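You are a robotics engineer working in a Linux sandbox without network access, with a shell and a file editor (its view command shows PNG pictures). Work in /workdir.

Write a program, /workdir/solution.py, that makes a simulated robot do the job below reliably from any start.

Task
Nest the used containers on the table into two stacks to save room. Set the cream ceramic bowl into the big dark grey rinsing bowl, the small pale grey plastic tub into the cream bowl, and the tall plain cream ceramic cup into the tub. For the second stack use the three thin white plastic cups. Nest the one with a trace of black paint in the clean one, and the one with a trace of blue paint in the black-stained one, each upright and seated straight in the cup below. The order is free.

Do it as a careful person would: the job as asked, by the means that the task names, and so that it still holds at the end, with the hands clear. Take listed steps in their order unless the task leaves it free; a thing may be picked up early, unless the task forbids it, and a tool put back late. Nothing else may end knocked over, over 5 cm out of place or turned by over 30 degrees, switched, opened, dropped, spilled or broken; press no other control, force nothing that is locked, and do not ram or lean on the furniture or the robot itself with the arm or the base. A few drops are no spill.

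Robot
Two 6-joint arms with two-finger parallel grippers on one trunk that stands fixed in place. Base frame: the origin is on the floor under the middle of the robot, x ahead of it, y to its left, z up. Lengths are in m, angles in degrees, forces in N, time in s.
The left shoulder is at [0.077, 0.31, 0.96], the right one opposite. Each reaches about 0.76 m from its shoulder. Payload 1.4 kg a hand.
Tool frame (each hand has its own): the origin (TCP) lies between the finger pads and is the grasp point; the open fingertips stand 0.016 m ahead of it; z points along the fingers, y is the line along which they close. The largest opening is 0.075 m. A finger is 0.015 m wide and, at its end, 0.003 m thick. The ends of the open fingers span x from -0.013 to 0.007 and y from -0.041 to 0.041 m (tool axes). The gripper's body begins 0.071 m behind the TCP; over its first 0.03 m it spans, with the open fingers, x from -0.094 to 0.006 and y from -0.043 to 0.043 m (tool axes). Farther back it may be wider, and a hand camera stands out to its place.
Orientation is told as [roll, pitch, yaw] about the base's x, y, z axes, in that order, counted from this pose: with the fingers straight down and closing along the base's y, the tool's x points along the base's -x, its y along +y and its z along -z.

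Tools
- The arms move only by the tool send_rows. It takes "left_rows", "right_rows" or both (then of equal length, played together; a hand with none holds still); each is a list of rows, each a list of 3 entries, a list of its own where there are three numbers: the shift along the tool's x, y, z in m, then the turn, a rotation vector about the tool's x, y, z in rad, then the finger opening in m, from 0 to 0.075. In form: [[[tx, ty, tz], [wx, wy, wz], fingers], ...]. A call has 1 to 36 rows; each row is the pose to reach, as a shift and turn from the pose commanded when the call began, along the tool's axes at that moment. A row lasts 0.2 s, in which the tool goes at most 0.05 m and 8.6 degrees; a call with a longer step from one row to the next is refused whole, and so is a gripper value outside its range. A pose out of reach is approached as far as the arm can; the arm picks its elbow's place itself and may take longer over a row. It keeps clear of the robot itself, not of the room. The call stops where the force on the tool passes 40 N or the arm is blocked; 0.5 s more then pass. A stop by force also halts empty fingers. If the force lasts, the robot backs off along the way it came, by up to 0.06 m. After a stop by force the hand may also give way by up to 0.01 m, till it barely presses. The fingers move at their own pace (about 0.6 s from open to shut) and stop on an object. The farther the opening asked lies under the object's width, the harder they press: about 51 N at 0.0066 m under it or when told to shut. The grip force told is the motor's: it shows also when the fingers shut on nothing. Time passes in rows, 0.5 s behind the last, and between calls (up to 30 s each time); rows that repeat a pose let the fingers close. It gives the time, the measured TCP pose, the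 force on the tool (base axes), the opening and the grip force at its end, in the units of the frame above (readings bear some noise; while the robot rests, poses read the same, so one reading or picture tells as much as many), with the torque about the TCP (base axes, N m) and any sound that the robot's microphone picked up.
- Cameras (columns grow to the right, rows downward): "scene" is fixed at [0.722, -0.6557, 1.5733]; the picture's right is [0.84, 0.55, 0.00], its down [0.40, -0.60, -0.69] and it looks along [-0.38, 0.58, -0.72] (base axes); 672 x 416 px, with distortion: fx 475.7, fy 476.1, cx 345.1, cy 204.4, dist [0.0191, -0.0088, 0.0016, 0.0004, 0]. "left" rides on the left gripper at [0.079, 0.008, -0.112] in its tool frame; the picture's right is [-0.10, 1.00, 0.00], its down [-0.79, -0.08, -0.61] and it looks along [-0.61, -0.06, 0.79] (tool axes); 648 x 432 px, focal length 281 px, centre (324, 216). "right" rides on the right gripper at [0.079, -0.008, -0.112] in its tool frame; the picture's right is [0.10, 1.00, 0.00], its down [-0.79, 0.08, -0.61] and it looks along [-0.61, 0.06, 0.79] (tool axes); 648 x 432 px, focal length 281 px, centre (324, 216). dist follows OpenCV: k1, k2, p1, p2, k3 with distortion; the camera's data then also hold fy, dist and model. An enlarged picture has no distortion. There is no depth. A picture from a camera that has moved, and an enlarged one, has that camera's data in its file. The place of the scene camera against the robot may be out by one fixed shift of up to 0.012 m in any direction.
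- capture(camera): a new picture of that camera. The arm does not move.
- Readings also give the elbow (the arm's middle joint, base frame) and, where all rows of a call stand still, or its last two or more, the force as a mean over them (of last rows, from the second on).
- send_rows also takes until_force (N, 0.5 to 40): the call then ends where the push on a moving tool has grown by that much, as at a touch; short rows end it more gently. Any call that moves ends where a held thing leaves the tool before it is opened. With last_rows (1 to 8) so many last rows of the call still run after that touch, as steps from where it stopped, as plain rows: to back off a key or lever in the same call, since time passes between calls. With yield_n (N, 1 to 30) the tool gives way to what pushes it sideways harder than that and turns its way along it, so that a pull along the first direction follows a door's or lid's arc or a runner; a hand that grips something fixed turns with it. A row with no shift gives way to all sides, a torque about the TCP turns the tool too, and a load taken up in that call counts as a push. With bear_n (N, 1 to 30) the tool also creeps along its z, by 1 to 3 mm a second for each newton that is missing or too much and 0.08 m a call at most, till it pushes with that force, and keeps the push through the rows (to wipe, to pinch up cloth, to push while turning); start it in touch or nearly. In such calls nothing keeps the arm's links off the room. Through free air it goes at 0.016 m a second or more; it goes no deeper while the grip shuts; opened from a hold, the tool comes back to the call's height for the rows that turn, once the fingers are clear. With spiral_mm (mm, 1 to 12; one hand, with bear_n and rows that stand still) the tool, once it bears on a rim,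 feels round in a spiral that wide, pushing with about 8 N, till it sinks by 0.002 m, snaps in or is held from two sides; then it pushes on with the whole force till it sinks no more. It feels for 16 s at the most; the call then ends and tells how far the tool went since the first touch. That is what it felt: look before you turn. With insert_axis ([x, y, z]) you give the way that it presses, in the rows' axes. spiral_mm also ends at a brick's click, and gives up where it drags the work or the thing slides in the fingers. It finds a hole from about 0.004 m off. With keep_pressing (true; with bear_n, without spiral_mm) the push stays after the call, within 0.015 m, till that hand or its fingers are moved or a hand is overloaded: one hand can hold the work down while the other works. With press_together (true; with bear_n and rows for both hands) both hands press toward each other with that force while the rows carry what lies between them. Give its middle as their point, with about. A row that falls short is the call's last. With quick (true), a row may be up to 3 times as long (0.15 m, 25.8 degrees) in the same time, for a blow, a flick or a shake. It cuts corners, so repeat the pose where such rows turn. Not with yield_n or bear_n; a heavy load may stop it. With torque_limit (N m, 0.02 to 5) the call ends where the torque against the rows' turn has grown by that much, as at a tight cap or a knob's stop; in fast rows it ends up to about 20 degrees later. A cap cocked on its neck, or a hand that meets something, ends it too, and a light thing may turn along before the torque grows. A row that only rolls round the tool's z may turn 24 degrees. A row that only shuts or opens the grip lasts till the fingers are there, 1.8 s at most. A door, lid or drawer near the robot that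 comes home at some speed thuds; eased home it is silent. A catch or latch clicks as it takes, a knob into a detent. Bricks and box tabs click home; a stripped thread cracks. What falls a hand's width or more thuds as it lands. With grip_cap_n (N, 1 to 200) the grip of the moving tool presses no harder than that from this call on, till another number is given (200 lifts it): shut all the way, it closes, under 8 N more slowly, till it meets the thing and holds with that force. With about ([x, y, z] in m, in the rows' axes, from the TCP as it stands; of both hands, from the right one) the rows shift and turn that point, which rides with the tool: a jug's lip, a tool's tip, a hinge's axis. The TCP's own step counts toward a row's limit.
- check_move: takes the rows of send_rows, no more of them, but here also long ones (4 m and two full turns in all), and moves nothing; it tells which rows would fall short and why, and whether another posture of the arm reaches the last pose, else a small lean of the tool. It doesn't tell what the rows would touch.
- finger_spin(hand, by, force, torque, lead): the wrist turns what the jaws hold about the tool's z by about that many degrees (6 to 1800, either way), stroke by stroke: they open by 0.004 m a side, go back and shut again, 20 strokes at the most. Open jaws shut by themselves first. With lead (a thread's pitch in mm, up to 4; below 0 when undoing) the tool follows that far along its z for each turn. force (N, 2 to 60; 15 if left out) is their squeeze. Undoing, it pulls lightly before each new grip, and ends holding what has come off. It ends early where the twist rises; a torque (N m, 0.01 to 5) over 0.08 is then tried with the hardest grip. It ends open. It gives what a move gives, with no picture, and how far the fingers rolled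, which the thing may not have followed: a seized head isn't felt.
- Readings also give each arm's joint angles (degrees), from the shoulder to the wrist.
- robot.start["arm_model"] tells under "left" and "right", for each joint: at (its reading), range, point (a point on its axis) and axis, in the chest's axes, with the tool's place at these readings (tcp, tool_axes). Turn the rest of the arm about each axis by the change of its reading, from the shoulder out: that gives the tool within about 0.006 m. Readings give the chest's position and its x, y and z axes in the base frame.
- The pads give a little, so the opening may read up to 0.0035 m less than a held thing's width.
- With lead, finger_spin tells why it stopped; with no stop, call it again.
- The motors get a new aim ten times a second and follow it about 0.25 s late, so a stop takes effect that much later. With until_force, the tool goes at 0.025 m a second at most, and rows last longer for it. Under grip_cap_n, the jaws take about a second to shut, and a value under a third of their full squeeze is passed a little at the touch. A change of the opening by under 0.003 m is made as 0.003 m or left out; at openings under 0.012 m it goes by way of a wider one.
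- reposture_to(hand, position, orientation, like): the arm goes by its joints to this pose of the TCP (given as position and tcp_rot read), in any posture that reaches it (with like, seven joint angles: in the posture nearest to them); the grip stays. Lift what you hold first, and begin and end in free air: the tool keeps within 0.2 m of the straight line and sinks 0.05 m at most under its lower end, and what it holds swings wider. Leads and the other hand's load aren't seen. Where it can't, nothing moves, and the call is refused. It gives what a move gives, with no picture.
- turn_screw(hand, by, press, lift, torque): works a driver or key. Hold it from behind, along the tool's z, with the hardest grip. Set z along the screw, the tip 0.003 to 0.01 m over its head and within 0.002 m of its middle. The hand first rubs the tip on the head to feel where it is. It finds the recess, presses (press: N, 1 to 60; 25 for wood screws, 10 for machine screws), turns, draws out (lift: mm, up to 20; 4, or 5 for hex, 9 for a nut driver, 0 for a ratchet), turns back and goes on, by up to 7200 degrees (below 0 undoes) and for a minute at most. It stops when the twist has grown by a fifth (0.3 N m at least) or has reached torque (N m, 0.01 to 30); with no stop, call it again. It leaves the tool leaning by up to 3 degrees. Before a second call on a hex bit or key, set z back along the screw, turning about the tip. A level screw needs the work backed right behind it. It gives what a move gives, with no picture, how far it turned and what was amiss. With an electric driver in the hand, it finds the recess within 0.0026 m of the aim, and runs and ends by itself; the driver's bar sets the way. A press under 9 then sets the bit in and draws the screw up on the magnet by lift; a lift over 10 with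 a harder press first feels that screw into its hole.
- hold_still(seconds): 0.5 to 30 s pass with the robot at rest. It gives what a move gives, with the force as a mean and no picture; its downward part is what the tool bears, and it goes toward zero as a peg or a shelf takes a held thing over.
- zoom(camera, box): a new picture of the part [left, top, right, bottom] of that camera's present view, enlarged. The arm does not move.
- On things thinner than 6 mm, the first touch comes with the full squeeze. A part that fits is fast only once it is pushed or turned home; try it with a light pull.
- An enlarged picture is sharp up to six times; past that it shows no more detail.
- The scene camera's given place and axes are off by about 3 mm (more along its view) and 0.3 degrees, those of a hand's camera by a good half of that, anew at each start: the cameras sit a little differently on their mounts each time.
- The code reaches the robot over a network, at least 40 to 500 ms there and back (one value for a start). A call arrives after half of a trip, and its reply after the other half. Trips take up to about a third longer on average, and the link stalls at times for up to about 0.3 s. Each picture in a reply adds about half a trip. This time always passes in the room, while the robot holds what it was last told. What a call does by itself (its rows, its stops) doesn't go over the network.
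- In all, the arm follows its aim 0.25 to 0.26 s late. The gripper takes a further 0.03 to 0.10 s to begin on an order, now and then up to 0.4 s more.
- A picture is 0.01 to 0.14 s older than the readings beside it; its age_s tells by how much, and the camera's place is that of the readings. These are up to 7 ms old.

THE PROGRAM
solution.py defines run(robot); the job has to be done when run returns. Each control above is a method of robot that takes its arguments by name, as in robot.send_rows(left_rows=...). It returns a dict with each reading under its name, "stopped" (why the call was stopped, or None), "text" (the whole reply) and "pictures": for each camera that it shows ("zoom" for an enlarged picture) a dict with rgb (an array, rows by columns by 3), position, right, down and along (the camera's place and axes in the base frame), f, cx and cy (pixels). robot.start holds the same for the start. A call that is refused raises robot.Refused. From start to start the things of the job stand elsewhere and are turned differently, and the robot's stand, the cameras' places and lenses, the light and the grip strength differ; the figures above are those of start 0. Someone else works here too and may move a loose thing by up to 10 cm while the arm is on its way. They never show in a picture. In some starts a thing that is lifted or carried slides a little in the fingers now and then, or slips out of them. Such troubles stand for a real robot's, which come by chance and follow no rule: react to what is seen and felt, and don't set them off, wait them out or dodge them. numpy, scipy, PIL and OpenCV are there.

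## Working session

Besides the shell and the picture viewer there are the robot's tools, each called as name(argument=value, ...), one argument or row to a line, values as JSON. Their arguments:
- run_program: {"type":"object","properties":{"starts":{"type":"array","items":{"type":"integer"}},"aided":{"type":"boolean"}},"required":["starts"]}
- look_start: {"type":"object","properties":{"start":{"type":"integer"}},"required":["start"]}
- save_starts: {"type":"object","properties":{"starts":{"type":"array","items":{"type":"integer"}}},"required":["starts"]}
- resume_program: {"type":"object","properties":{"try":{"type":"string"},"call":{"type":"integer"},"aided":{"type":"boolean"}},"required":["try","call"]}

Start 0 reads:
clock: 0.0
left_position: [0.2654, 0.4554, 1.0326]
left_tcp_rot: [1.1, -0.7, -0.1]
left_force: [0.1, 0.7, 0.6]
left_ft_torque: [0.0, 0.0, -0.02]
left_width: 0.0749
left_grip_force: 0.0
left_joint angles: [-31.6, 4.7, 0.0, 87.6, 86.6, 90.6, -31.7]
left_elbow: [0.095, 0.3219, 1.223]
right_position: [0.258, -0.0909, 1.0053]
right_tcp_rot: [-0.1, -0.2, 0.2]
right_force: [0.5, 0.1, -0.2]
right_ft_torque: [0.01, 0.0, 0.01]
right_width: 0.0749
right_grip_force: 0.1
right_joint angles: [41.0, 10.6, 0.0, 87.1, 82.2, 90.2, 40.8]
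right_elbow: [0.1119, -0.255, 1.219]
chest position: [0.0001, -0.0002, 0.96]
chest axes: [[1.0, 0.0, 0.0], [0.0, 1.0, 0.0], [0.0, 0.0, 1.0]]
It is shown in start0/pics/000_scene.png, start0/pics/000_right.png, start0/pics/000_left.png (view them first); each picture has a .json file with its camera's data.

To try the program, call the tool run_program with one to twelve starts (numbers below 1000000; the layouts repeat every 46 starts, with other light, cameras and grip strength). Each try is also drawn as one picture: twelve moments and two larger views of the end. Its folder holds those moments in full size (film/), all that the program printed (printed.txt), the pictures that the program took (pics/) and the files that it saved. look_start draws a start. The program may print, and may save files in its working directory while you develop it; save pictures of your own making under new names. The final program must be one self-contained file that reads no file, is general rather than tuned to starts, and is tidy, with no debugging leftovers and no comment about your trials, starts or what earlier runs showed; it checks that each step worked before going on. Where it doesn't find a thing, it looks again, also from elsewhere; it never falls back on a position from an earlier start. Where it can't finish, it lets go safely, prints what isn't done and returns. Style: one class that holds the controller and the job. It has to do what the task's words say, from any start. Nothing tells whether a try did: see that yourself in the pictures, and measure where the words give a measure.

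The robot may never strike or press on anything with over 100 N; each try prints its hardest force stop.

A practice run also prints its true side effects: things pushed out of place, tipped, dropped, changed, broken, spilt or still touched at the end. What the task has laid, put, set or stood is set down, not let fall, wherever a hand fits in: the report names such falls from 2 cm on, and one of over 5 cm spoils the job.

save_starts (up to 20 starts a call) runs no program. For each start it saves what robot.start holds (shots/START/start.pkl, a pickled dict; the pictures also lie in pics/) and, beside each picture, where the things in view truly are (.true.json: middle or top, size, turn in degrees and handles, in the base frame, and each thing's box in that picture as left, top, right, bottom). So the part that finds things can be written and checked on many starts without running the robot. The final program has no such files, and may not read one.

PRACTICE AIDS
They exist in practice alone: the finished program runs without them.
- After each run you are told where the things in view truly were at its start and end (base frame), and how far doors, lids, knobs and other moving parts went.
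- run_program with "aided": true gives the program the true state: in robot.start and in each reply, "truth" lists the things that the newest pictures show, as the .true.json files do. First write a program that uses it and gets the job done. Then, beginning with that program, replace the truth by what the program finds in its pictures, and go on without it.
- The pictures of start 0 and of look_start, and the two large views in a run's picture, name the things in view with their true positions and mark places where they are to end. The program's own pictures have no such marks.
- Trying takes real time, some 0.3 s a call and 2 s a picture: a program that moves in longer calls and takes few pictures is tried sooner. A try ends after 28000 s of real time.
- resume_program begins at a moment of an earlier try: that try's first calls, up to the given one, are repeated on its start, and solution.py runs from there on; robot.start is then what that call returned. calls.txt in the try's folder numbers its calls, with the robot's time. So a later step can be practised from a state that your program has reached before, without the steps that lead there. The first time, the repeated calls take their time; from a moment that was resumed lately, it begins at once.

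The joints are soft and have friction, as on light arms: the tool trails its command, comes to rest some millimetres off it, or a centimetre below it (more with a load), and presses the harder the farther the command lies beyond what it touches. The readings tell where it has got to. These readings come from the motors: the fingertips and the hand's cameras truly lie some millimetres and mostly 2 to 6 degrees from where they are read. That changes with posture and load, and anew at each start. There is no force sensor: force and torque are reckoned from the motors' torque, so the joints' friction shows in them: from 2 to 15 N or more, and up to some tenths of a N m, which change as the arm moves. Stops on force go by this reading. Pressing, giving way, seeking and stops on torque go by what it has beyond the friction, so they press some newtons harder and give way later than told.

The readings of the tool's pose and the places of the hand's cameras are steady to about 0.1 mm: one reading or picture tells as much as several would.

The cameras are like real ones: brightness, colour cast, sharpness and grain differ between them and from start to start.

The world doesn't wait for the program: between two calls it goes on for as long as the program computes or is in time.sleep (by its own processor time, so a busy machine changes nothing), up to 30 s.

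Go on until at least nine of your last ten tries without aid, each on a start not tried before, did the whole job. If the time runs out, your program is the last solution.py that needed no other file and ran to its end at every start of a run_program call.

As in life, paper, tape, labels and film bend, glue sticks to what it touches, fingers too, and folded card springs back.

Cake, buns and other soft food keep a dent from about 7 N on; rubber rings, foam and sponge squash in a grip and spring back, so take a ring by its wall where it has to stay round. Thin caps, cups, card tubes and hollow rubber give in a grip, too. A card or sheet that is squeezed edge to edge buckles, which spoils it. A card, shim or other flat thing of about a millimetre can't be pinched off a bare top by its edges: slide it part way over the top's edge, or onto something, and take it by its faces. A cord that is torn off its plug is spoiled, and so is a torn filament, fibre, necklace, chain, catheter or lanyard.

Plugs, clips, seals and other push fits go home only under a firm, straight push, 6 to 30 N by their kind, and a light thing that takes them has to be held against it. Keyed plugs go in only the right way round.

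```bash
cd /workdir; ls -laR . | head -50; cat start0/pics/*.json; nproc; free -g; python3 -V; pip list 2>/dev/null
```

```text
.:
total 16
drwxr-xr-x  4 agent agent 4096 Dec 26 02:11 .
drwxr-xr-x 22 root  root  4096 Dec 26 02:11 ..
drwxr-xr-x  2 agent agent 4096 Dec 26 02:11 pics
drwxr-xr-x  3 agent agent 4096 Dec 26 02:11 start0

./pics:
total 8
drwxr-xr-x 2 agent agent 4096 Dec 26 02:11 .
drwxr-xr-x 4 agent agent 4096 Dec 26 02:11 ..

./start0:
total 12
drwxr-xr-x 3 agent agent 4096 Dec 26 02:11 .
drwxr-xr-x 4 agent agent 4096 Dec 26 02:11 ..
drwxr-xr-x 2 agent agent 4096 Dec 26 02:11 pics

./start0/pics:
total 1276
drwxr-xr-x 2 agent agent   4096 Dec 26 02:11 .
drwxr-xr-x 3 agent agent   4096 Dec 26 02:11 ..
-rw-r--r-- 1 agent agent    197 Jan  1  1970 000_left.json
-rw-r--r-- 1 agent agent 455747 Jan  1  1970 000_left.png
-rw-r--r-- 1 agent agent    199 Jan  1  1970 000_right.json
-rw-r--r-- 1 agent agent 430546 Jan  1  1970 000_right.png
-rw-r--r-- 1 agent agent    274 Jan  1  1970 000_scene.json
-rw-r--r-- 1 agent agent 389338 Jan  1  1970 000_scene.png
{"position": [0.1848, 0.4609, 1.1434], "right": [0.0978, 0.9949, 0.0219], "down": [0.7786, -0.0902, 0.621], "along": [0.6198, -0.0437, -0.7835], "f": 281.2, "cx": 324.0, "cy": 216.0, "age_s": 0.03}{"position": [0.1785, -0.0988, 1.118], "right": [-0.1013, 0.9949, -0.0017], "down": [0.7839, 0.0809, 0.6155], "along": [0.6125, 0.0611, -0.7881], "f": 281.2, "cx": 324.0, "cy": 216.0, "age_s": 0.035}{"position": [0.722, -0.6557, 1.5733], "right": [0.8364, 0.5481, 0.0], "down": [0.3957, -0.6039, -0.6919], "along": [-0.3792, 0.5787, -0.722], "f": 475.7, "cx": 345.1, "cy": 204.4, "fy": 476.1, "dist": [0.0191, -0.0088, 0.0016, 0.0004, 0], "model": "radial", "age_s": 0.049}2
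               total        used        free      shared  buff/cache   available
Mem:               3           0           3           0           0           3
Swap:              0           0           0
Python 3.13.15
```

View /workdir/start0/pics/000_scene.png

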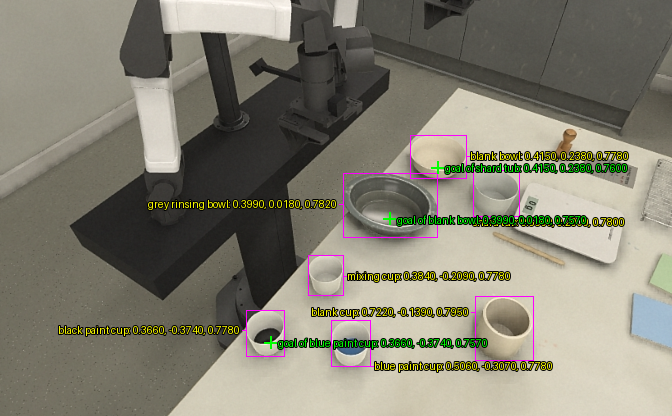

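View /workdir/start0/pics/000_right.png

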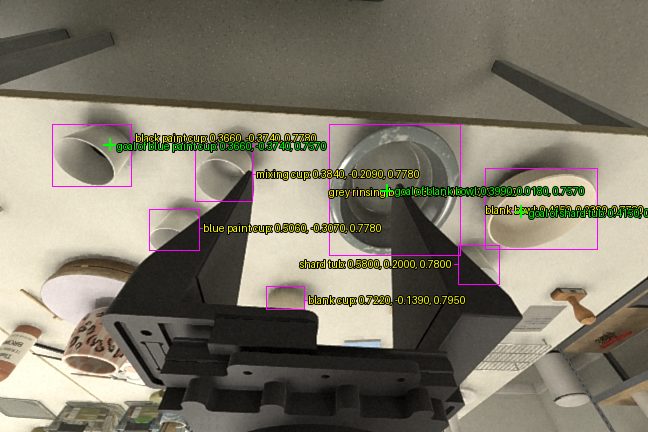

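View /workdir/start0/pics/000_left.png

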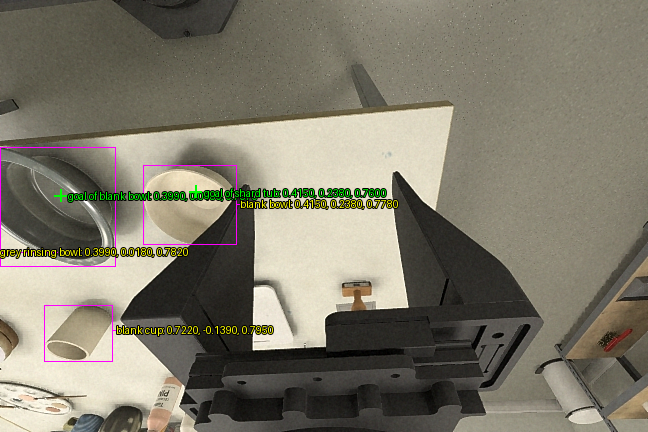

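save_starts(
  starts=[0,1,2,3,4,5,6,7,8,9,10,11,12,13,14,15,16,17,18,19],
)

```text
shots/0: start.pkl, pics/000_scene.true.json, pics/000_right.true.json, pics/000_left.true.json
shots/1: start.pkl, pics/000_scene.true.json, pics/000_right.true.json, pics/000_left.true.json
shots/2: start.pkl, pics/000_scene.true.json, pics/000_right.true.json, pics/000_left.true.json
shots/3: start.pkl, pics/000_scene.true.json, pics/000_right.true.json, pics/000_left.true.json
shots/4: start.pkl, pics/000_scene.true.json, pics/000_right.true.json, pics/000_left.true.json
shots/5: start.pkl, pics/000_scene.true.json, pics/000_right.true.json, pics/000_left.true.json
shots/6: start.pkl, pics/000_scene.true.json, pics/000_right.true.json, pics/000_left.true.json
shots/7: start.pkl, pics/000_scene.true.json, pics/000_right.true.json, pics/000_left.true.json
shots/8: start.pkl, pics/000_scene.true.json, pics/000_right.true.json, pics/000_left.true.json
shots/9: start.pkl, pics/000_scene.true.json, pics/000_right.true.json, pics/000_left.true.json
shots/10: start.pkl, pics/000_scene.true.json, pics/000_right.true.json, pics/000_left.true.json
shots/11: start.pkl, pics/000_scene.true.json, pics/000_right.true.json, pics/000_left.true.json
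shots/12: start.pkl, pics/000_scene.true.json, pics/000_right.true.json, pics/000_left.true.json
shots/13: start.pkl, pics/000_scene.true.json, pics/000_right.true.json, pics/000_left.true.json
shots/14: start.pkl, pics/000_scene.true.json, pics/000_right.true.json, pics/000_left.true.json
shots/15: start.pkl, pics/000_scene.true.json, pics/000_right.true.json, pics/000_left.true.json
shots/16: start.pkl, pics/000_scene.true.json, pics/000_right.true.json, pics/000_left.true.json
shots/17: start.pkl, pics/000_scene.true.json, pics/000_right.true.json, pics/000_left.true.json
shots/18: start.pkl, pics/000_scene.true.json, pics/000_right.true.json, pics/000_left.true.json
shots/19: start.pkl, pics/000_scene.true.json, pics/000_right.true.json, pics/000_left.true.json
```

```bash
cd /workdir; cat > tools_common.py <<'E'
import pickle, json, numpy as np, cv2, glob, os
def load(s):
    d=pickle.load(open(f'shots/{s}/start.pkl','rb'))
    T={}
    for c in ('scene','left','right'):
        for t in json.load(open(f'shots/{s}/pics/000_{c}.true.json'))['things']:
            T.setdefault(t['name'],t)
    return d,T
def starts(): return sorted(int(os.path.basename(p)) for p in glob.glob('shots/*'))
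E
python3 -c "
from tools_common import *
for s in starts():
    d,T=load(s)
    p=d['pictures']['scene']
    print(s,p['position'],p['along'],p['f'],p['rgb'].shape,d['left_position'],d['right_position'],d['chest position'], d['pictures']['left']['f'])
    for n in sorted(T): print('    ',n,T[n]['centre'],T[n]['size'],T[n]['yaw'],T[n]['foot_top_z'],T[n]['tilt'])
ims=[cv2.cvtColor(load(s)[0]['pictures']['scene']['rgb'],cv2.COLOR_RGB2BGR) for s in starts()]
ims=[cv2.resize(i,(672,416)) for i in ims]
for k in range(0,18,6):
    cv2.imwrite(f'/tmp/m{k//6}.png',np.vstack([np.hstack(ims[k+i:k+i+2]) for i in (0,2,4)]))
"
```

```text
0 [ 0.722  -0.6557  1.5733] [-0.3792  0.5787 -0.722 ] 475.7 (416, 672, 3) [0.2654, 0.4554, 1.0326] [0.258, -0.0909, 1.0053] [0.0001, -0.0002, 0.96] 281.2
     black paint cup [0.366, -0.374, 0.778] [0.068, 0.066, 0.055] 39.0 [0.75, 0.805] 0
     blank bowl [0.415, 0.238, 0.778] [0.14, 0.136, 0.056] 136.0 [0.75, 0.806] 0
     blank cup [0.722, -0.139, 0.795] [0.084, 0.082, 0.09] 29.0 [0.75, 0.84] 0
     blue paint cup [0.506, -0.307, 0.778] [0.068, 0.066, 0.055] 109.0 [0.75, 0.805] 0
     grey rinsing bowl [0.399, 0.018, 0.782] [0.218, 0.17, 0.064] -172.0 [0.75, 0.814] 0
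     mixing cup [0.384, -0.209, 0.778] [0.068, 0.066, 0.055] -2.0 [0.75, 0.805] 0
     shard tub [0.58, 0.2, 0.78] [0.1, 0.098, 0.06] -90.0 [0.75, 0.81] 0
1 [ 0.7068 -0.4344  1.6254] [-0.368   0.457  -0.8098] 422.4 (416, 672, 3) [0.3205, 0.232, 1.005] [0.2684, -0.0531, 1.0054] [-0.0, 0.0, 0.9599] 281.2
     black paint cup [0.379, -0.169, 0.778] [0.068, 0.066, 0.055] -26.0 [0.75, 0.805] 0
     blank bowl [0.388, 0.277, 0.778] [0.14, 0.136, 0.056] 175.0 [0.75, 0.806] 0
     blank cup [0.68, -0.031, 0.795] [0.084, 0.082, 0.09] 58.0 [0.75, 0.84] 0
     blue paint cup [0.423, -0.317, 0.778] [0.068, 0.066, 0.055] 79.0 [0.75, 0.805] 0
     grey rinsing bowl [0.398, 0.077, 0.782] [0.218, 0.17, 0.064] -90.0 [0.75, 0.814] 0Traceback (most recent call last):
  File "<string>", line 7, in <module>
    for n in sorted(T): print('    ',n,T[n]['centre'],T[n]['size'],T[n]['yaw'],T[n]['foot_top_z'],T[n]['tilt'])
                                                      ~~~~^^^^^^^^
KeyError: 'size'
```

```bash
cd /workdir; cat shots/1/pics/000_scene.true.json; echo; cat shots/1/pics/000_right.true.json; echo; cat > tools_common.py <<'E'
import pickle, json, numpy as np, cv2, glob, os
def load(s):
    d=pickle.load(open(f'shots/{s}/start.pkl','rb'))
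    T={}
    for c in ('scene','left','right'):
        for t in json.load(open(f'shots/{s}/pics/000_{c}.true.json'))['things']:
            if t['name'] not in T or 'size' not in T[t['name']]: T[t['name']]=t
    return d,T
def starts(): return sorted(int(os.path.basename(p)) for p in glob.glob('shots/*'))
E
python3 -c "
from tools_common import *
for s in starts():
    d,T=load(s)
    p=d['pictures']['scene']
    print(s,p['position'],p['along'],p['f'],p['rgb'].shape,d['left_position'],d['right_position'],d['chest position'], d['pictures']['left']['f'])
    for n in sorted(T): print('    ',n,*[T[n].get(k) for k in ('centre','size','yaw','foot_top_z')])
ims=[cv2.cvtColor(load(s)[0]['pictures']['scene']['rgb'],cv2.COLOR_RGB2BGR) for s in starts()]
ims=[cv2.resize(i,(672,416)) for i in ims]
for k in range(0,18,6):
    cv2.imwrite(f'/tmp/m{k//6}.png',np.vstack([np.hstack(ims[k+i:k+i+2]) for i in (0,2,4)]))
"
```

```text
{"time_s": 0.0, "things": [{"name": "blank bowl", "centre": [0.388, 0.277, 0.778], "size": [0.14, 0.136, 0.056], "yaw": 175.0, "tilt": 0, "foot_top_z": [0.75, 0.806], "box": [392, 139, 444, 183]}, {"name": "grey rinsing bowl", "centre": [0.398, 0.077, 0.782], "size": [0.218, 0.17, 0.064], "yaw": -90.0, "tilt": 0, "foot_top_z": [0.75, 0.814], "box": [337, 174, 415, 243]}, {"name": "shard tub", "centre": [0.53, 0.25, 0.78], "size": [0.1, 0.098, 0.06], "yaw": -90.0, "tilt": 0, "foot_top_z": [0.75, 0.81], "box": [439, 174, 481, 217]}, {"name": "blank cup", "centre": [0.68, -0.031, 0.795], "size": [0.084, 0.082, 0.09], "yaw": 58.0, "tilt": 0, "foot_top_z": [0.75, 0.84], "box": [432, 285, 481, 339]}, {"name": "black paint cup", "centre": [0.379, -0.169, 0.778], "size": [0.068, 0.066, 0.055], "yaw": -26.0, "tilt": 0, "foot_top_z": [0.75, 0.805], "box": [286, 262,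 317, 297]}, {"name": "mixing cup", "centre": [0.506, -0.126, 0.778], "size": [0.068, 0.066, 0.055], "yaw": 59.0, "tilt": 0, "foot_top_z": [0.75, 0.805], "box": [344, 281, 376, 317]}, {"name": "blue paint cup", "centre": [0.423, -0.317, 0.778], "size": [0.068, 0.066, 0.055], "yaw": 79.0, "tilt": 0, "foot_top_z": [0.75, 0.805], "box": [251, 324, 285, 364]}, {"name": "kitchen scale tare button", "centre": [0.618, 0.219, 0.769], "handles": [[0.618, 0.219, 0.771]], "moves": "slides", "axis": [0.0, 0.0, -1.0], "now": -0.0, "shut_open": [0.0, 0.002], "box": [478, 222, 486, 228]}, {"name": "wooden stirring stick", "centre": [0.65, 0.16, 0.754], "size": [0.16, 0.012, 0.008], "yaw": 0.0, "tilt": 1, "foot_top_z": [0.749, 0.759], "box": [451, 234, 512, 272]}]}
{"time_s": 0.0, "things": [{"name": "blank bowl", "centre": [0.388, 0.277, 0.778], "size": [0.14, 0.136, 0.056], "yaw": 175.0, "tilt": 0, "foot_top_z": [0.75, 0.806], "box": [492, 166, 606, 251]}, {"name": "grey rinsing bowl", "centre": [0.398, 0.077, 0.782], "size": [0.218, 0.17, 0.064], "yaw": -90.0, "tilt": 0, "foot_top_z": [0.75, 0.814], "box": [329, 151, 490, 255]}, {"name": "shard tub", "centre": [0.53, 0.25, 0.78], "size": [0.1, 0.098, 0.06], "yaw": -90.0, "tilt": 0, "foot_top_z": [0.75, 0.81], "box": [457, 240, 517, 291]}, {"name": "blank cup", "centre": [0.68, -0.031, 0.795], "size": [0.084, 0.082, 0.09], "yaw": 58.0, "tilt": 0, "foot_top_z": [0.75, 0.84], "box": [292, 286, 333, 343]}, {"name": "black paint cup", "centre": [0.379, -0.169, 0.778], "size": [0.068, 0.066, 0.055], "yaw": -26.0, "tilt": 0, "foot_top_z": [0.75, 0.805], "box": [196, 141, 254, 201]}, {"name": "mixing cup", "centre": [0.506, -0.126, 0.778], "size": [0.068, 0.066, 0.055], "yaw": 59.0, "tilt": 0, "foot_top_z": [0.75, 0.805], "box": [247, 218, 282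, 267]}, {"name": "blue paint cup", "centre": [0.423, -0.317, 0.778], "size": [0.068, 0.066, 0.055], "yaw": 79.0, "tilt": 0, "foot_top_z": [0.75, 0.805], "box": [85, 159, 155, 217]}, {"name": "kitchen scale tare button", "centre": [0.618, 0.219, 0.769], "handles": [[0.618, 0.219, 0.771]], "moves": "slides", "axis": [0.0, 0.0, -1.0], "now": -0.0, "shut_open": [0.0, 0.002]}, {"name": "wooden stirring stick", "centre": [0.65, 0.16, 0.754], "size": [0.16, 0.012, 0.008], "yaw": 0.0, "tilt": 1, "foot_top_z": [0.749, 0.759]}]}
0 [ 0.722  -0.6557  1.5733] [-0.3792  0.5787 -0.722 ] 475.7 (416, 672, 3) [0.2654, 0.4554, 1.0326] [0.258, -0.0909, 1.0053] [0.0001, -0.0002, 0.96] 281.2
     black paint cup [0.366, -0.374, 0.778] [0.068, 0.066, 0.055] 39.0 [0.75, 0.805]
     blank bowl [0.415, 0.238, 0.778] [0.14, 0.136, 0.056] 136.0 [0.75, 0.806]
     blank cup [0.722, -0.139, 0.795] [0.084, 0.082, 0.09] 29.0 [0.75, 0.84]
     blue paint cup [0.506, -0.307, 0.778] [0.068, 0.066, 0.055] 109.0 [0.75, 0.805]
     grey rinsing bowl [0.399, 0.018, 0.782] [0.218, 0.17, 0.064] -172.0 [0.75, 0.814]
     mixing cup [0.384, -0.209, 0.778] [0.068, 0.066, 0.055] -2.0 [0.75, 0.805]
     shard tub [0.58, 0.2, 0.78] [0.1, 0.098, 0.06] -90.0 [0.75, 0.81]
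1 [ 0.7068 -0.4344  1.6254] [-0.368   0.457  -0.8098] 422.4 (416, 672, 3) [0.3205, 0.232, 1.005] [0.2684, -0.0531, 1.0054] [-0.0, 0.0, 0.9599] 281.2
     black paint cup [0.379, -0.169, 0.778] [0.068, 0.066, 0.055] -26.0 [0.75, 0.805]
     blank bowl [0.388, 0.277, 0.778] [0.14, 0.136, 0.056] 175.0 [0.75, 0.806]
     blank cup [0.68, -0.031, 0.795] [0.084, 0.082, 0.09] 58.0 [0.75, 0.84]
     blue paint cup [0.423, -0.317, 0.778] [0.068, 0.066, 0.055] 79.0 [0.75, 0.805]
     grey rinsing bowl [0.398, 0.077, 0.782] [0.218, 0.17, 0.064] -90.0 [0.75, 0.814]
     kitchen scale tare button [0.618, 0.219, 0.769] None None None
     mixing cup [0.506, -0.126, 0.778] [0.068, 0.066, 0.055] 59.0 [0.75, 0.805]
     shard tub [0.53, 0.25, 0.78] [0.1, 0.098, 0.06] -90.0 [0.75, 0.81]
     wooden stirring stick [0.65, 0.16, 0.754] [0.16, 0.012, 0.008] 0.0 [0.749, 0.759]
2 [0.2779 0.6056 1.53  ] [ 0.1412 -0.6642 -0.7341] 401.9 (416, 672, 3) [0.2605, 0.0844, 1.0053] [0.324, -0.2243, 1.0051] [-0.0001, 0.0, 0.9602] 281.2
     black paint cup [0.469, -0.426, 0.778] [0.068, 0.066, 0.055] 162.0 [0.75, 0.805]
     blank bowl [0.413, 0.242, 0.778] [0.14, 0.136, 0.056] 147.0 [0.75, 0.806]
     blank cup [0.696, -0.097, 0.795] [0.084, 0.082, 0.09] 172.0 [0.75, 0.84]
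     blue paint cup [0.56, -0.453, 0.778] [0.068, 0.066, 0.055] -95.0 [0.75, 0.805]
     grey rinsing bowl [0.425, -0.087, 0.782] [0.218, 0.17, 0.064] -16.0 [0.75, 0.814]
     mixing cup [0.5, -0.305, 0.778] [0.068, 0.066, 0.055] -148.0 [0.75, 0.805]
     shard tub [0.58, 0.15, 0.78] [0.1, 0.098, 0.06] -90.0 [0.75, 0.81]
3 [1.0227 0.4093 1.562 ] [-0.645  -0.3852 -0.66  ] 523.3 (416, 672, 3) [0.2645, 0.4581, 1.0021] [0.3075, -0.1278, 1.0056] [-0.0, -0.0001, 0.9598] 281.2
     black paint cup [0.483, -0.295, 0.778] [0.068, 0.066, 0.055] -83.0 [0.75, 0.805]
     blank bowl [0.436, 0.278, 0.778] [0.14, 0.136, 0.056] 178.0 [0.75, 0.806]
     blank cup [0.706, -0.213, 0.795] [0.084, 0.082, 0.09] -82.0 [0.75, 0.84]
     blue paint cup [0.575, -0.319, 0.778] [0.068, 0.066, 0.055] -93.0 [0.75, 0.805]
     grey rinsing bowl [0.487, -0.016, 0.782] [0.218, 0.17, 0.064] -7.0 [0.75, 0.814]
     mixing cup [0.567, -0.183, 0.778] [0.068, 0.066, 0.055] 159.0 [0.75, 0.805]
     shard tub [0.58, 0.2, 0.78] [0.1, 0.098, 0.06] -90.0 [0.75, 0.81]
4 [0.8879 0.3654 1.5852] [-0.5149 -0.4616 -0.7224] 511.0 (416, 672, 3) [0.298, 0.1482, 1.0039] [0.3003, -0.1418, 1.0052] [0.0, 0.0001, 0.96] 281.2
     black paint cup [0.368, -0.18, 0.778] [0.068, 0.066, 0.055] 48.0 [0.75, 0.805]
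     blank bowl [0.329, 0.244, 0.778] [0.14, 0.136, 0.056] -79.0 [0.75, 0.806]
     blank cup [0.671, -0.253, 0.795] [0.084, 0.082, 0.09] -132.0 [0.75, 0.84]
     blue paint cup [0.477, -0.352, 0.778] [0.068, 0.066, 0.055] 45.0 [0.75, 0.805]
     grey rinsing bowl [0.378, -0.013, 0.782] [0.218, 0.17, 0.064] 14.0 [0.75, 0.814]
     kitchen scale tare button [0.618, 0.169, 0.769] None None None
     mixing cup [0.506, -0.191, 0.778] [0.068, 0.066, 0.055] -51.0 [0.75, 0.805]
     shard tub [0.53, 0.2, 0.78] [0.1, 0.098, 0.06] -90.0 [0.75, 0.81]
     wooden stirring stick [0.65, 0.11, 0.754] [0.16, 0.012, 0.008] 0.0 [0.749, 0.759]
5 [ 0.3926 -0.7154  1.4247] [ 0.0159  0.7678 -0.6405] 434.5 (416, 672, 3) [0.3099, 0.127, 1.0059] [0.2575, -0.0898, 1.0054] [0.0001, -0.0001, 0.9599] 281.2
     black paint cup [0.433, -0.216, 0.778] [0.068, 0.066, 0.055] -33.0 [0.75, 0.805]
     blank bowl [0.422, 0.262, 0.778] [0.14, 0.136, 0.056] 104.0 [0.75, 0.806]
     blank cup [0.677, -0.015, 0.795] [0.084, 0.082, 0.09] 180.0 [0.75, 0.84]
     blue paint cup [0.525, -0.334, 0.778] [0.068, 0.066, 0.055] -82.0 [0.75, 0.805]
     grey rinsing bowl [0.51, 0.0, 0.782] [0.218, 0.17, 0.064] -90.0 [0.75, 0.814]
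     kitchen scale tare button [0.668, 0.169, 0.769] None None None
     mixing cup [0.552, -0.187, 0.778] [0.068, 0.066, 0.055] 149.0 [0.75, 0.805]
     shard tub [0.58, 0.2, 0.78] [0.1, 0.098, 0.06] -90.0 [0.75, 0.81]
6 [1.1279 0.5093 1.4072] [-0.7072 -0.427  -0.5635] 469.6 (416, 672, 3) [0.2504, 0.4789, 1.0042] [0.2594, -0.0871, 1.0055] [-0.0, 0.0, 0.9601] 281.2
     black paint cup [0.315, -0.049, 0.778] [0.068, 0.066, 0.055] 81.0 [0.75, 0.805]
     blank bowl [0.674, 0.286, 0.778] [0.14, 0.136, 0.056] -28.0 [0.75, 0.806]
     blank cup [0.641, -0.271, 0.795] [0.084, 0.082, 0.09] 37.0 [0.75, 0.84]
     blank tile [0.071, -0.354, 0.754] [0.1, 0.1, 0.008] -135.0 [0.75, 0.758]
     blue paint cup [0.31, -0.193, 0.778] [0.068, 0.066, 0.055] 30.0 [0.75, 0.805]
     grey rinsing bowl [0.549, 0.109, 0.782] [0.218, 0.17, 0.064] -63.0 [0.75, 0.814]
     leopard spotted pot [0.396, -0.449, 0.845] [0.116, 0.116, 0.105] -135.0 [0.792, 0.897]
     mixing cup [0.475, -0.105, 0.778] [0.068, 0.066, 0.055] -8.0 [0.75, 0.805]
     shard tub [0.764, 0.156, 0.78] [0.1, 0.098, 0.06] -135.0 [0.75, 0.81]
7 [ 0.9412 -0.3526  1.716 ] [-0.4951  0.2049 -0.8444] 369.7 (416, 672, 3) [0.2688, 0.051, 1.0057] [0.3196, -0.2301, 1.0053] [0.0001, 0.0, 0.96] 281.2
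     black paint cup [0.362, -0.402, 0.778] [0.068, 0.066, 0.055] -5.0 [0.75, 0.805]
     blank bowl [0.396, 0.242, 0.778] [0.14, 0.136, 0.056] -28.0 [0.75, 0.806]
     blank cup [0.79, -0.234, 0.795] [0.084, 0.082, 0.09] -85.0 [0.75, 0.84]
     blue paint cup [0.495, -0.44, 0.778] [0.068, 0.066, 0.055] 175.0 [0.75, 0.805]
     grey rinsing bowl [0.408, -0.073, 0.782] [0.218, 0.17, 0.064] -105.0 [0.75, 0.814]
     mixing cup [0.542, -0.268, 0.778] [0.068, 0.066, 0.055] 18.0 [0.75, 0.805]
     shard tub [0.58, 0.1, 0.78] [0.1, 0.098, 0.06] -90.0 [0.75, 0.81]
8 [ 0.6721 -0.5627  1.4414] [-0.238   0.7257 -0.6455] 475.2 (416, 672, 3) [0.232, 0.495, 1.006] [0.2646, -0.0703, 1.0051] [0.0001, 0.0001, 0.9598] 281.2
     black paint cup [0.368, 0.064, 0.778] [0.068, 0.066, 0.055] 76.0 [0.75, 0.805]
     blank bowl [0.7, 0.373, 0.778] [0.14, 0.136, 0.056] 4.0 [0.75, 0.806]
     blank cup [0.65, -0.131, 0.795] [0.084, 0.082, 0.09] 54.0 [0.75, 0.84]
     blank tile [0.071, -0.354, 0.754] [0.1, 0.1, 0.008] -135.0 [0.75, 0.758]
     blue paint cup [0.269, -0.163, 0.778] [0.068, 0.066, 0.055] 19.0 [0.75, 0.805]
     grey rinsing bowl [0.552, 0.103, 0.782] [0.218, 0.17, 0.064] 128.0 [0.75, 0.814]
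     leopard spotted pot [0.396, -0.449, 0.845] [0.116, 0.116, 0.105] -135.0 [0.792, 0.897]
     mixing cup [0.392, -0.069, 0.778] [0.068, 0.066, 0.055] 173.0 [0.75, 0.805]
     shard tub [0.764, 0.156, 0.78] [0.1, 0.098, 0.06] -135.0 [0.75, 0.81]
9 [ 1.2596 -0.1712  1.3991] [-0.8044  0.2008 -0.5591] 520.4 (416, 672, 3) [0.241, 0.493, 1.0043] [0.2653, -0.0544, 1.0057] [-0.0001, -0.0003, 0.9598] 281.2
     black paint cup [0.414, -0.139, 0.778] [0.068, 0.066, 0.055] -40.0 [0.75, 0.805]
     blank bowl [0.472, 0.407, 0.778] [0.14, 0.136, 0.056] -106.0 [0.75, 0.806]
     blank cup [0.749, -0.167, 0.795] [0.084, 0.082, 0.09] -3.0 [0.75, 0.84]
     blue paint cup [0.489, -0.318, 0.778] [0.068, 0.066, 0.055] 175.0 [0.75, 0.805]
     grey rinsing bowl [0.51, 0.05, 0.782] [0.218, 0.17, 0.064] -90.0 [0.75, 0.814]
     mixing cup [0.571, -0.123, 0.778] [0.068, 0.066, 0.055] -113.0 [0.75, 0.805]
     shard tub [0.58, 0.25, 0.78] [0.1, 0.098, 0.06] -90.0 [0.75, 0.81]
10 [0.8162 0.5061 1.6274] [-0.4557 -0.5102 -0.7294] 505.0 (416, 672, 3) [0.258, 0.4716, 0.9984] [0.3034, -0.1478, 1.0085] [-0.0001, -0.0001, 0.9601] 281.2
     black paint cup [0.358, -0.287, 0.778] [0.068, 0.066, 0.055] 4.0 [0.75, 0.805]
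     blank bowl [0.426, 0.282, 0.778] [0.14, 0.136, 0.056] -179.0 [0.75, 0.806]
     blank cup [0.711, -0.02, 0.795] [0.084, 0.082, 0.09] -38.0 [0.75, 0.84]
     blue paint cup [0.483, -0.359, 0.778] [0.068, 0.066, 0.055] 30.0 [0.75, 0.805]
     grey rinsing bowl [0.498, -0.018, 0.782] [0.218, 0.17, 0.064] 7.0 [0.75, 0.814]
     mixing cup [0.377, -0.196, 0.778] [0.068, 0.066, 0.055] 92.0 [0.75, 0.805]
     shard tub [0.58, 0.2, 0.78] [0.1, 0.098, 0.06] -90.0 [0.75, 0.81]
11 [1.0562 0.462  1.8533] [-0.5431 -0.4992 -0.6751] 561.4 (416, 672, 3) [0.3063, 0.2976, 1.0051] [0.2649, -0.2919, 1.005] [-0.0, -0.0002, 0.9601] 281.2
     black paint cup [0.247, -0.485, 0.778] [0.068, 0.066, 0.055] -24.0 [0.75, 0.805]
     blank bowl [0.331, 0.035, 0.778] [0.14, 0.136, 0.056] -6.0 [0.75, 0.806]
     blank cup [0.7, -0.367, 0.795] [0.084, 0.082, 0.09] 16.0 [0.75, 0.84]
     blue paint cup [0.454, -0.563, 0.778] [0.068, 0.066, 0.055] -162.0 [0.75, 0.805]
     grey rinsing bowl [0.343, -0.203, 0.782] [0.218, 0.17, 0.064] -20.0 [0.75, 0.814]
     mixing cup [0.474, -0.422, 0.778] [0.068, 0.066, 0.055] 43.0 [0.75, 0.805]
     rubber stamp [0.57, 0.28, 0.789] [0.062, 0.032, 0.078] -90.0 [0.75, 0.828]
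     shard tub [0.48, 0.0, 0.78] [0.1, 0.098, 0.06] -90.0 [0.75, 0.81]
12 [0.6105 0.7394 1.5333] [-0.2391 -0.7105 -0.6619] 415.0 (416, 672, 3) [0.3008, 0.1446, 1.0054] [0.2616, -0.0742, 1.0057] [-0.0001, 0.0, 0.96] 281.2
     black paint cup [0.385, -0.353, 0.778] [0.068, 0.066, 0.055] 61.0 [0.75, 0.805]
     blank bowl [0.428, 0.361, 0.778] [0.14, 0.136, 0.056] 8.0 [0.75, 0.806]
     blank cup [0.702, -0.022, 0.795] [0.084, 0.082, 0.09] 176.0 [0.75, 0.84]
     blue paint cup [0.566, -0.31, 0.778] [0.068, 0.066, 0.055] -80.0 [0.75, 0.805]
     grey rinsing bowl [0.443, -0.007, 0.782] [0.218, 0.17, 0.064] 28.0 [0.75, 0.814]
     kitchen scale tare button [0.668, 0.169, 0.769] None None None
     mixing cup [0.404, -0.23, 0.778] [0.068, 0.066, 0.055] 36.0 [0.75, 0.805]
     shard tub [0.58, 0.2, 0.78] [0.1, 0.098, 0.06] -90.0 [0.75, 0.81]
13 [0.9304 0.6269 1.5196] [-0.5447 -0.5679 -0.6171] 507.5 (416, 672, 3) [0.3231, 0.2256, 1.0048] [0.2678, -0.057, 1.0055] [0.0001, 0.0002, 0.9599] 281.2
     black paint cup [0.329, -0.157, 0.778] [0.068, 0.066, 0.055] 84.0 [0.75, 0.805]
     blank bowl [0.358, 0.383, 0.778] [0.14, 0.136, 0.056] 64.0 [0.75, 0.806]
     blank cup [0.722, -0.054, 0.795] [0.084, 0.082, 0.09] 18.0 [0.75, 0.84]
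     blue paint cup [0.459, -0.226, 0.778] [0.068, 0.066, 0.055] 160.0 [0.75, 0.805]
     grey rinsing bowl [0.424, 0.069, 0.782] [0.218, 0.17, 0.064] -169.0 [0.75, 0.814]
     kitchen scale tare button [0.618, 0.319, 0.769] None None None
     mixing cup [0.474, -0.117, 0.778] [0.068, 0.066, 0.055] 67.0 [0.75, 0.805]
     shard tub [0.53, 0.35, 0.78] [0.1, 0.098, 0.06] -90.0 [0.75, 0.81]
     wooden stirring stick [0.65, 0.26, 0.754] [0.16, 0.012, 0.008] 0.0 [0.749, 0.759]
14 [ 0.8538 -0.343   1.6314] [-0.4546  0.3832 -0.804 ] 416.1 (416, 672, 3) [0.2367, 0.4904, 1.004] [0.2681, -0.0448, 1.0058] [-0.0001, 0.0, 0.9601] 281.2
     black paint cup [0.434, -0.166, 0.778] [0.068, 0.066, 0.055] -104.0 [0.75, 0.805]
     blank bowl [0.439, 0.343, 0.778] [0.14, 0.136, 0.056] 51.0 [0.75, 0.806]
     blank cup [0.704, -0.024, 0.795] [0.084, 0.082, 0.09] -173.0 [0.75, 0.84]
     blue paint cup [0.571, -0.249, 0.778] [0.068, 0.066, 0.055] 81.0 [0.75, 0.805]
     grey rinsing bowl [0.504, 0.055, 0.782] [0.218, 0.17, 0.064] 105.0 [0.75, 0.814]
     mixing cup [0.623, -0.136, 0.778] [0.068, 0.066, 0.055] -9.0 [0.75, 0.805]
     shard tub [0.63, 0.25, 0.78] [0.1, 0.098, 0.06] -90.0 [0.75, 0.81]
15 [0.7473 0.5694 1.6734] [-0.377  -0.5173 -0.7683] 462.6 (416, 672, 3) [0.2489, 0.4801, 1.0038] [0.2656, -0.0677, 1.0053] [-0.0001, -0.0001, 0.96] 281.2
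     black paint cup [0.425, -0.321, 0.778] [0.068, 0.066, 0.055] -162.0 [0.75, 0.805]
     blank bowl [0.463, 0.343, 0.778] [0.14, 0.136, 0.056] 37.0 [0.75, 0.806]
     blank cup [0.655, -0.017, 0.795] [0.084, 0.082, 0.09] 128.0 [0.75, 0.84]
     blue paint cup [0.571, -0.317, 0.778] [0.068, 0.066, 0.055] -105.0 [0.75, 0.805]
     grey rinsing bowl [0.45, 0.012, 0.782] [0.218, 0.17, 0.064] 177.0 [0.75, 0.814]
     mixing cup [0.454, -0.18, 0.778] [0.068, 0.066, 0.055] -155.0 [0.75, 0.805]
     shard tub [0.63, 0.25, 0.78] [0.1, 0.098, 0.06] -90.0 [0.75, 0.81]
16 [ 0.5669 -0.7787  1.8887] [-0.167   0.5922 -0.7883] 554.0 (416, 672, 3) [0.2575, 0.4725, 1.0042] [0.257, -0.0902, 1.0055] [-0.0001, 0.0, 0.9601] 281.2
     black paint cup [0.426, -0.313, 0.778] [0.068, 0.066, 0.055] 127.0 [0.75, 0.805]
     blank bowl [0.474, 0.343, 0.778] [0.14, 0.136, 0.056] 1.0 [0.75, 0.806]
     blank cup [0.645, -0.165, 0.795] [0.084, 0.082, 0.09] -155.0 [0.75, 0.84]
     blue paint cup [0.554, -0.281, 0.778] [0.068, 0.066, 0.055] -46.0 [0.75, 0.805]
     grey rinsing bowl [0.487, 0.036, 0.782] [0.218, 0.17, 0.064] 3.0 [0.75, 0.814]
     mixing cup [0.523, -0.176, 0.778] [0.068, 0.066, 0.055] 153.0 [0.75, 0.805]
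     shard tub [0.58, 0.2, 0.78] [0.1, 0.098, 0.06] -90.0 [0.75, 0.81]
17 [0.6901 0.66   1.51  ] [-0.3142 -0.6902 -0.6518] 435.6 (416, 672, 3) [0.3107, 0.1223, 1.0063] [0.3041, -0.1452, 1.0088] [0.0001, -0.0001, 0.9599] 281.2
     black paint cup [0.44, -0.361, 0.778] [0.068, 0.066, 0.055] 135.0 [0.75, 0.805]
     blank bowl [0.445, 0.302, 0.778] [0.14, 0.136, 0.056] 103.0 [0.75, 0.806]
     blank cup [0.723, -0.222, 0.795] [0.084, 0.082, 0.09] 101.0 [0.75, 0.84]
     blue paint cup [0.558, -0.381, 0.778] [0.068, 0.066, 0.055] 84.0 [0.75, 0.805]
     grey rinsing bowl [0.535, -0.081, 0.782] [0.218, 0.17, 0.064] 7.0 [0.75, 0.814]
     mixing cup [0.57, -0.24, 0.778] [0.068, 0.066, 0.055] -90.0 [0.75, 0.805]
     shard tub [0.63, 0.15, 0.78] [0.1, 0.098, 0.06] -90.0 [0.75, 0.81]
18 [1.0989 0.1626 1.4797] [-0.7423 -0.2517 -0.621 ] 519.0 (416, 672, 3) [0.2616, 0.0811, 1.0054] [0.2557, -0.098, 1.0046] [-0.0001, 0.0, 0.96] 281.2
     black paint cup [0.396, -0.286, 0.778] [0.068, 0.066, 0.055] -78.0 [0.75, 0.805]
     blank bowl [0.421, 0.235, 0.778] [0.14, 0.136, 0.056] -89.0 [0.75, 0.806]
     blank cup [0.7, -0.24, 0.795] [0.084, 0.082, 0.09] -18.0 [0.75, 0.84]
     blue paint cup [0.552, -0.325, 0.778] [0.068, 0.066, 0.055] 102.0 [0.75, 0.805]
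     grey rinsing bowl [0.456, -0.008, 0.782] [0.218, 0.17, 0.064] 73.0 [0.75, 0.814]
     mixing cup [0.535, -0.191, 0.778] [0.068, 0.066, 0.055] 178.0 [0.75, 0.805]
     shard tub [0.58, 0.2, 0.78] [0.1, 0.098, 0.06] -90.0 [0.75, 0.81]
19 [0.7848 0.5124 1.6516] [-0.3786 -0.6022 -0.7028] 521.0 (416, 672, 3) [0.288, 0.4217, 1.0002] [0.3195, -0.2305, 1.0052] [0.0001, 0.0001, 0.96] 281.2
     black paint cup [0.386, -0.428, 0.778] [0.068, 0.066, 0.055] 111.0 [0.75, 0.805]
     blank bowl [0.388, 0.143, 0.778] [0.14, 0.136, 0.056] 92.0 [0.75, 0.806]
     blank cup [0.755, -0.201, 0.795] [0.084, 0.082, 0.09] -111.0 [0.75, 0.84]
     blue paint cup [0.533, -0.379, 0.778] [0.068, 0.066, 0.055] 167.0 [0.75, 0.805]
     grey rinsing bowl [0.475, -0.098, 0.782] [0.218, 0.17, 0.064] -168.0 [0.75, 0.814]
     mixing cup [0.571, -0.278, 0.778] [0.068, 0.066, 0.055] -73.0 [0.75, 0.805]
     rubber stamp [0.67, 0.38, 0.789] [0.062, 0.032, 0.078] -90.0 [0.75, 0.828]
     shard tub [0.58, 0.1, 0.78] [0.1, 0.098, 0.06] -90.0 [0.75, 0.81]
```

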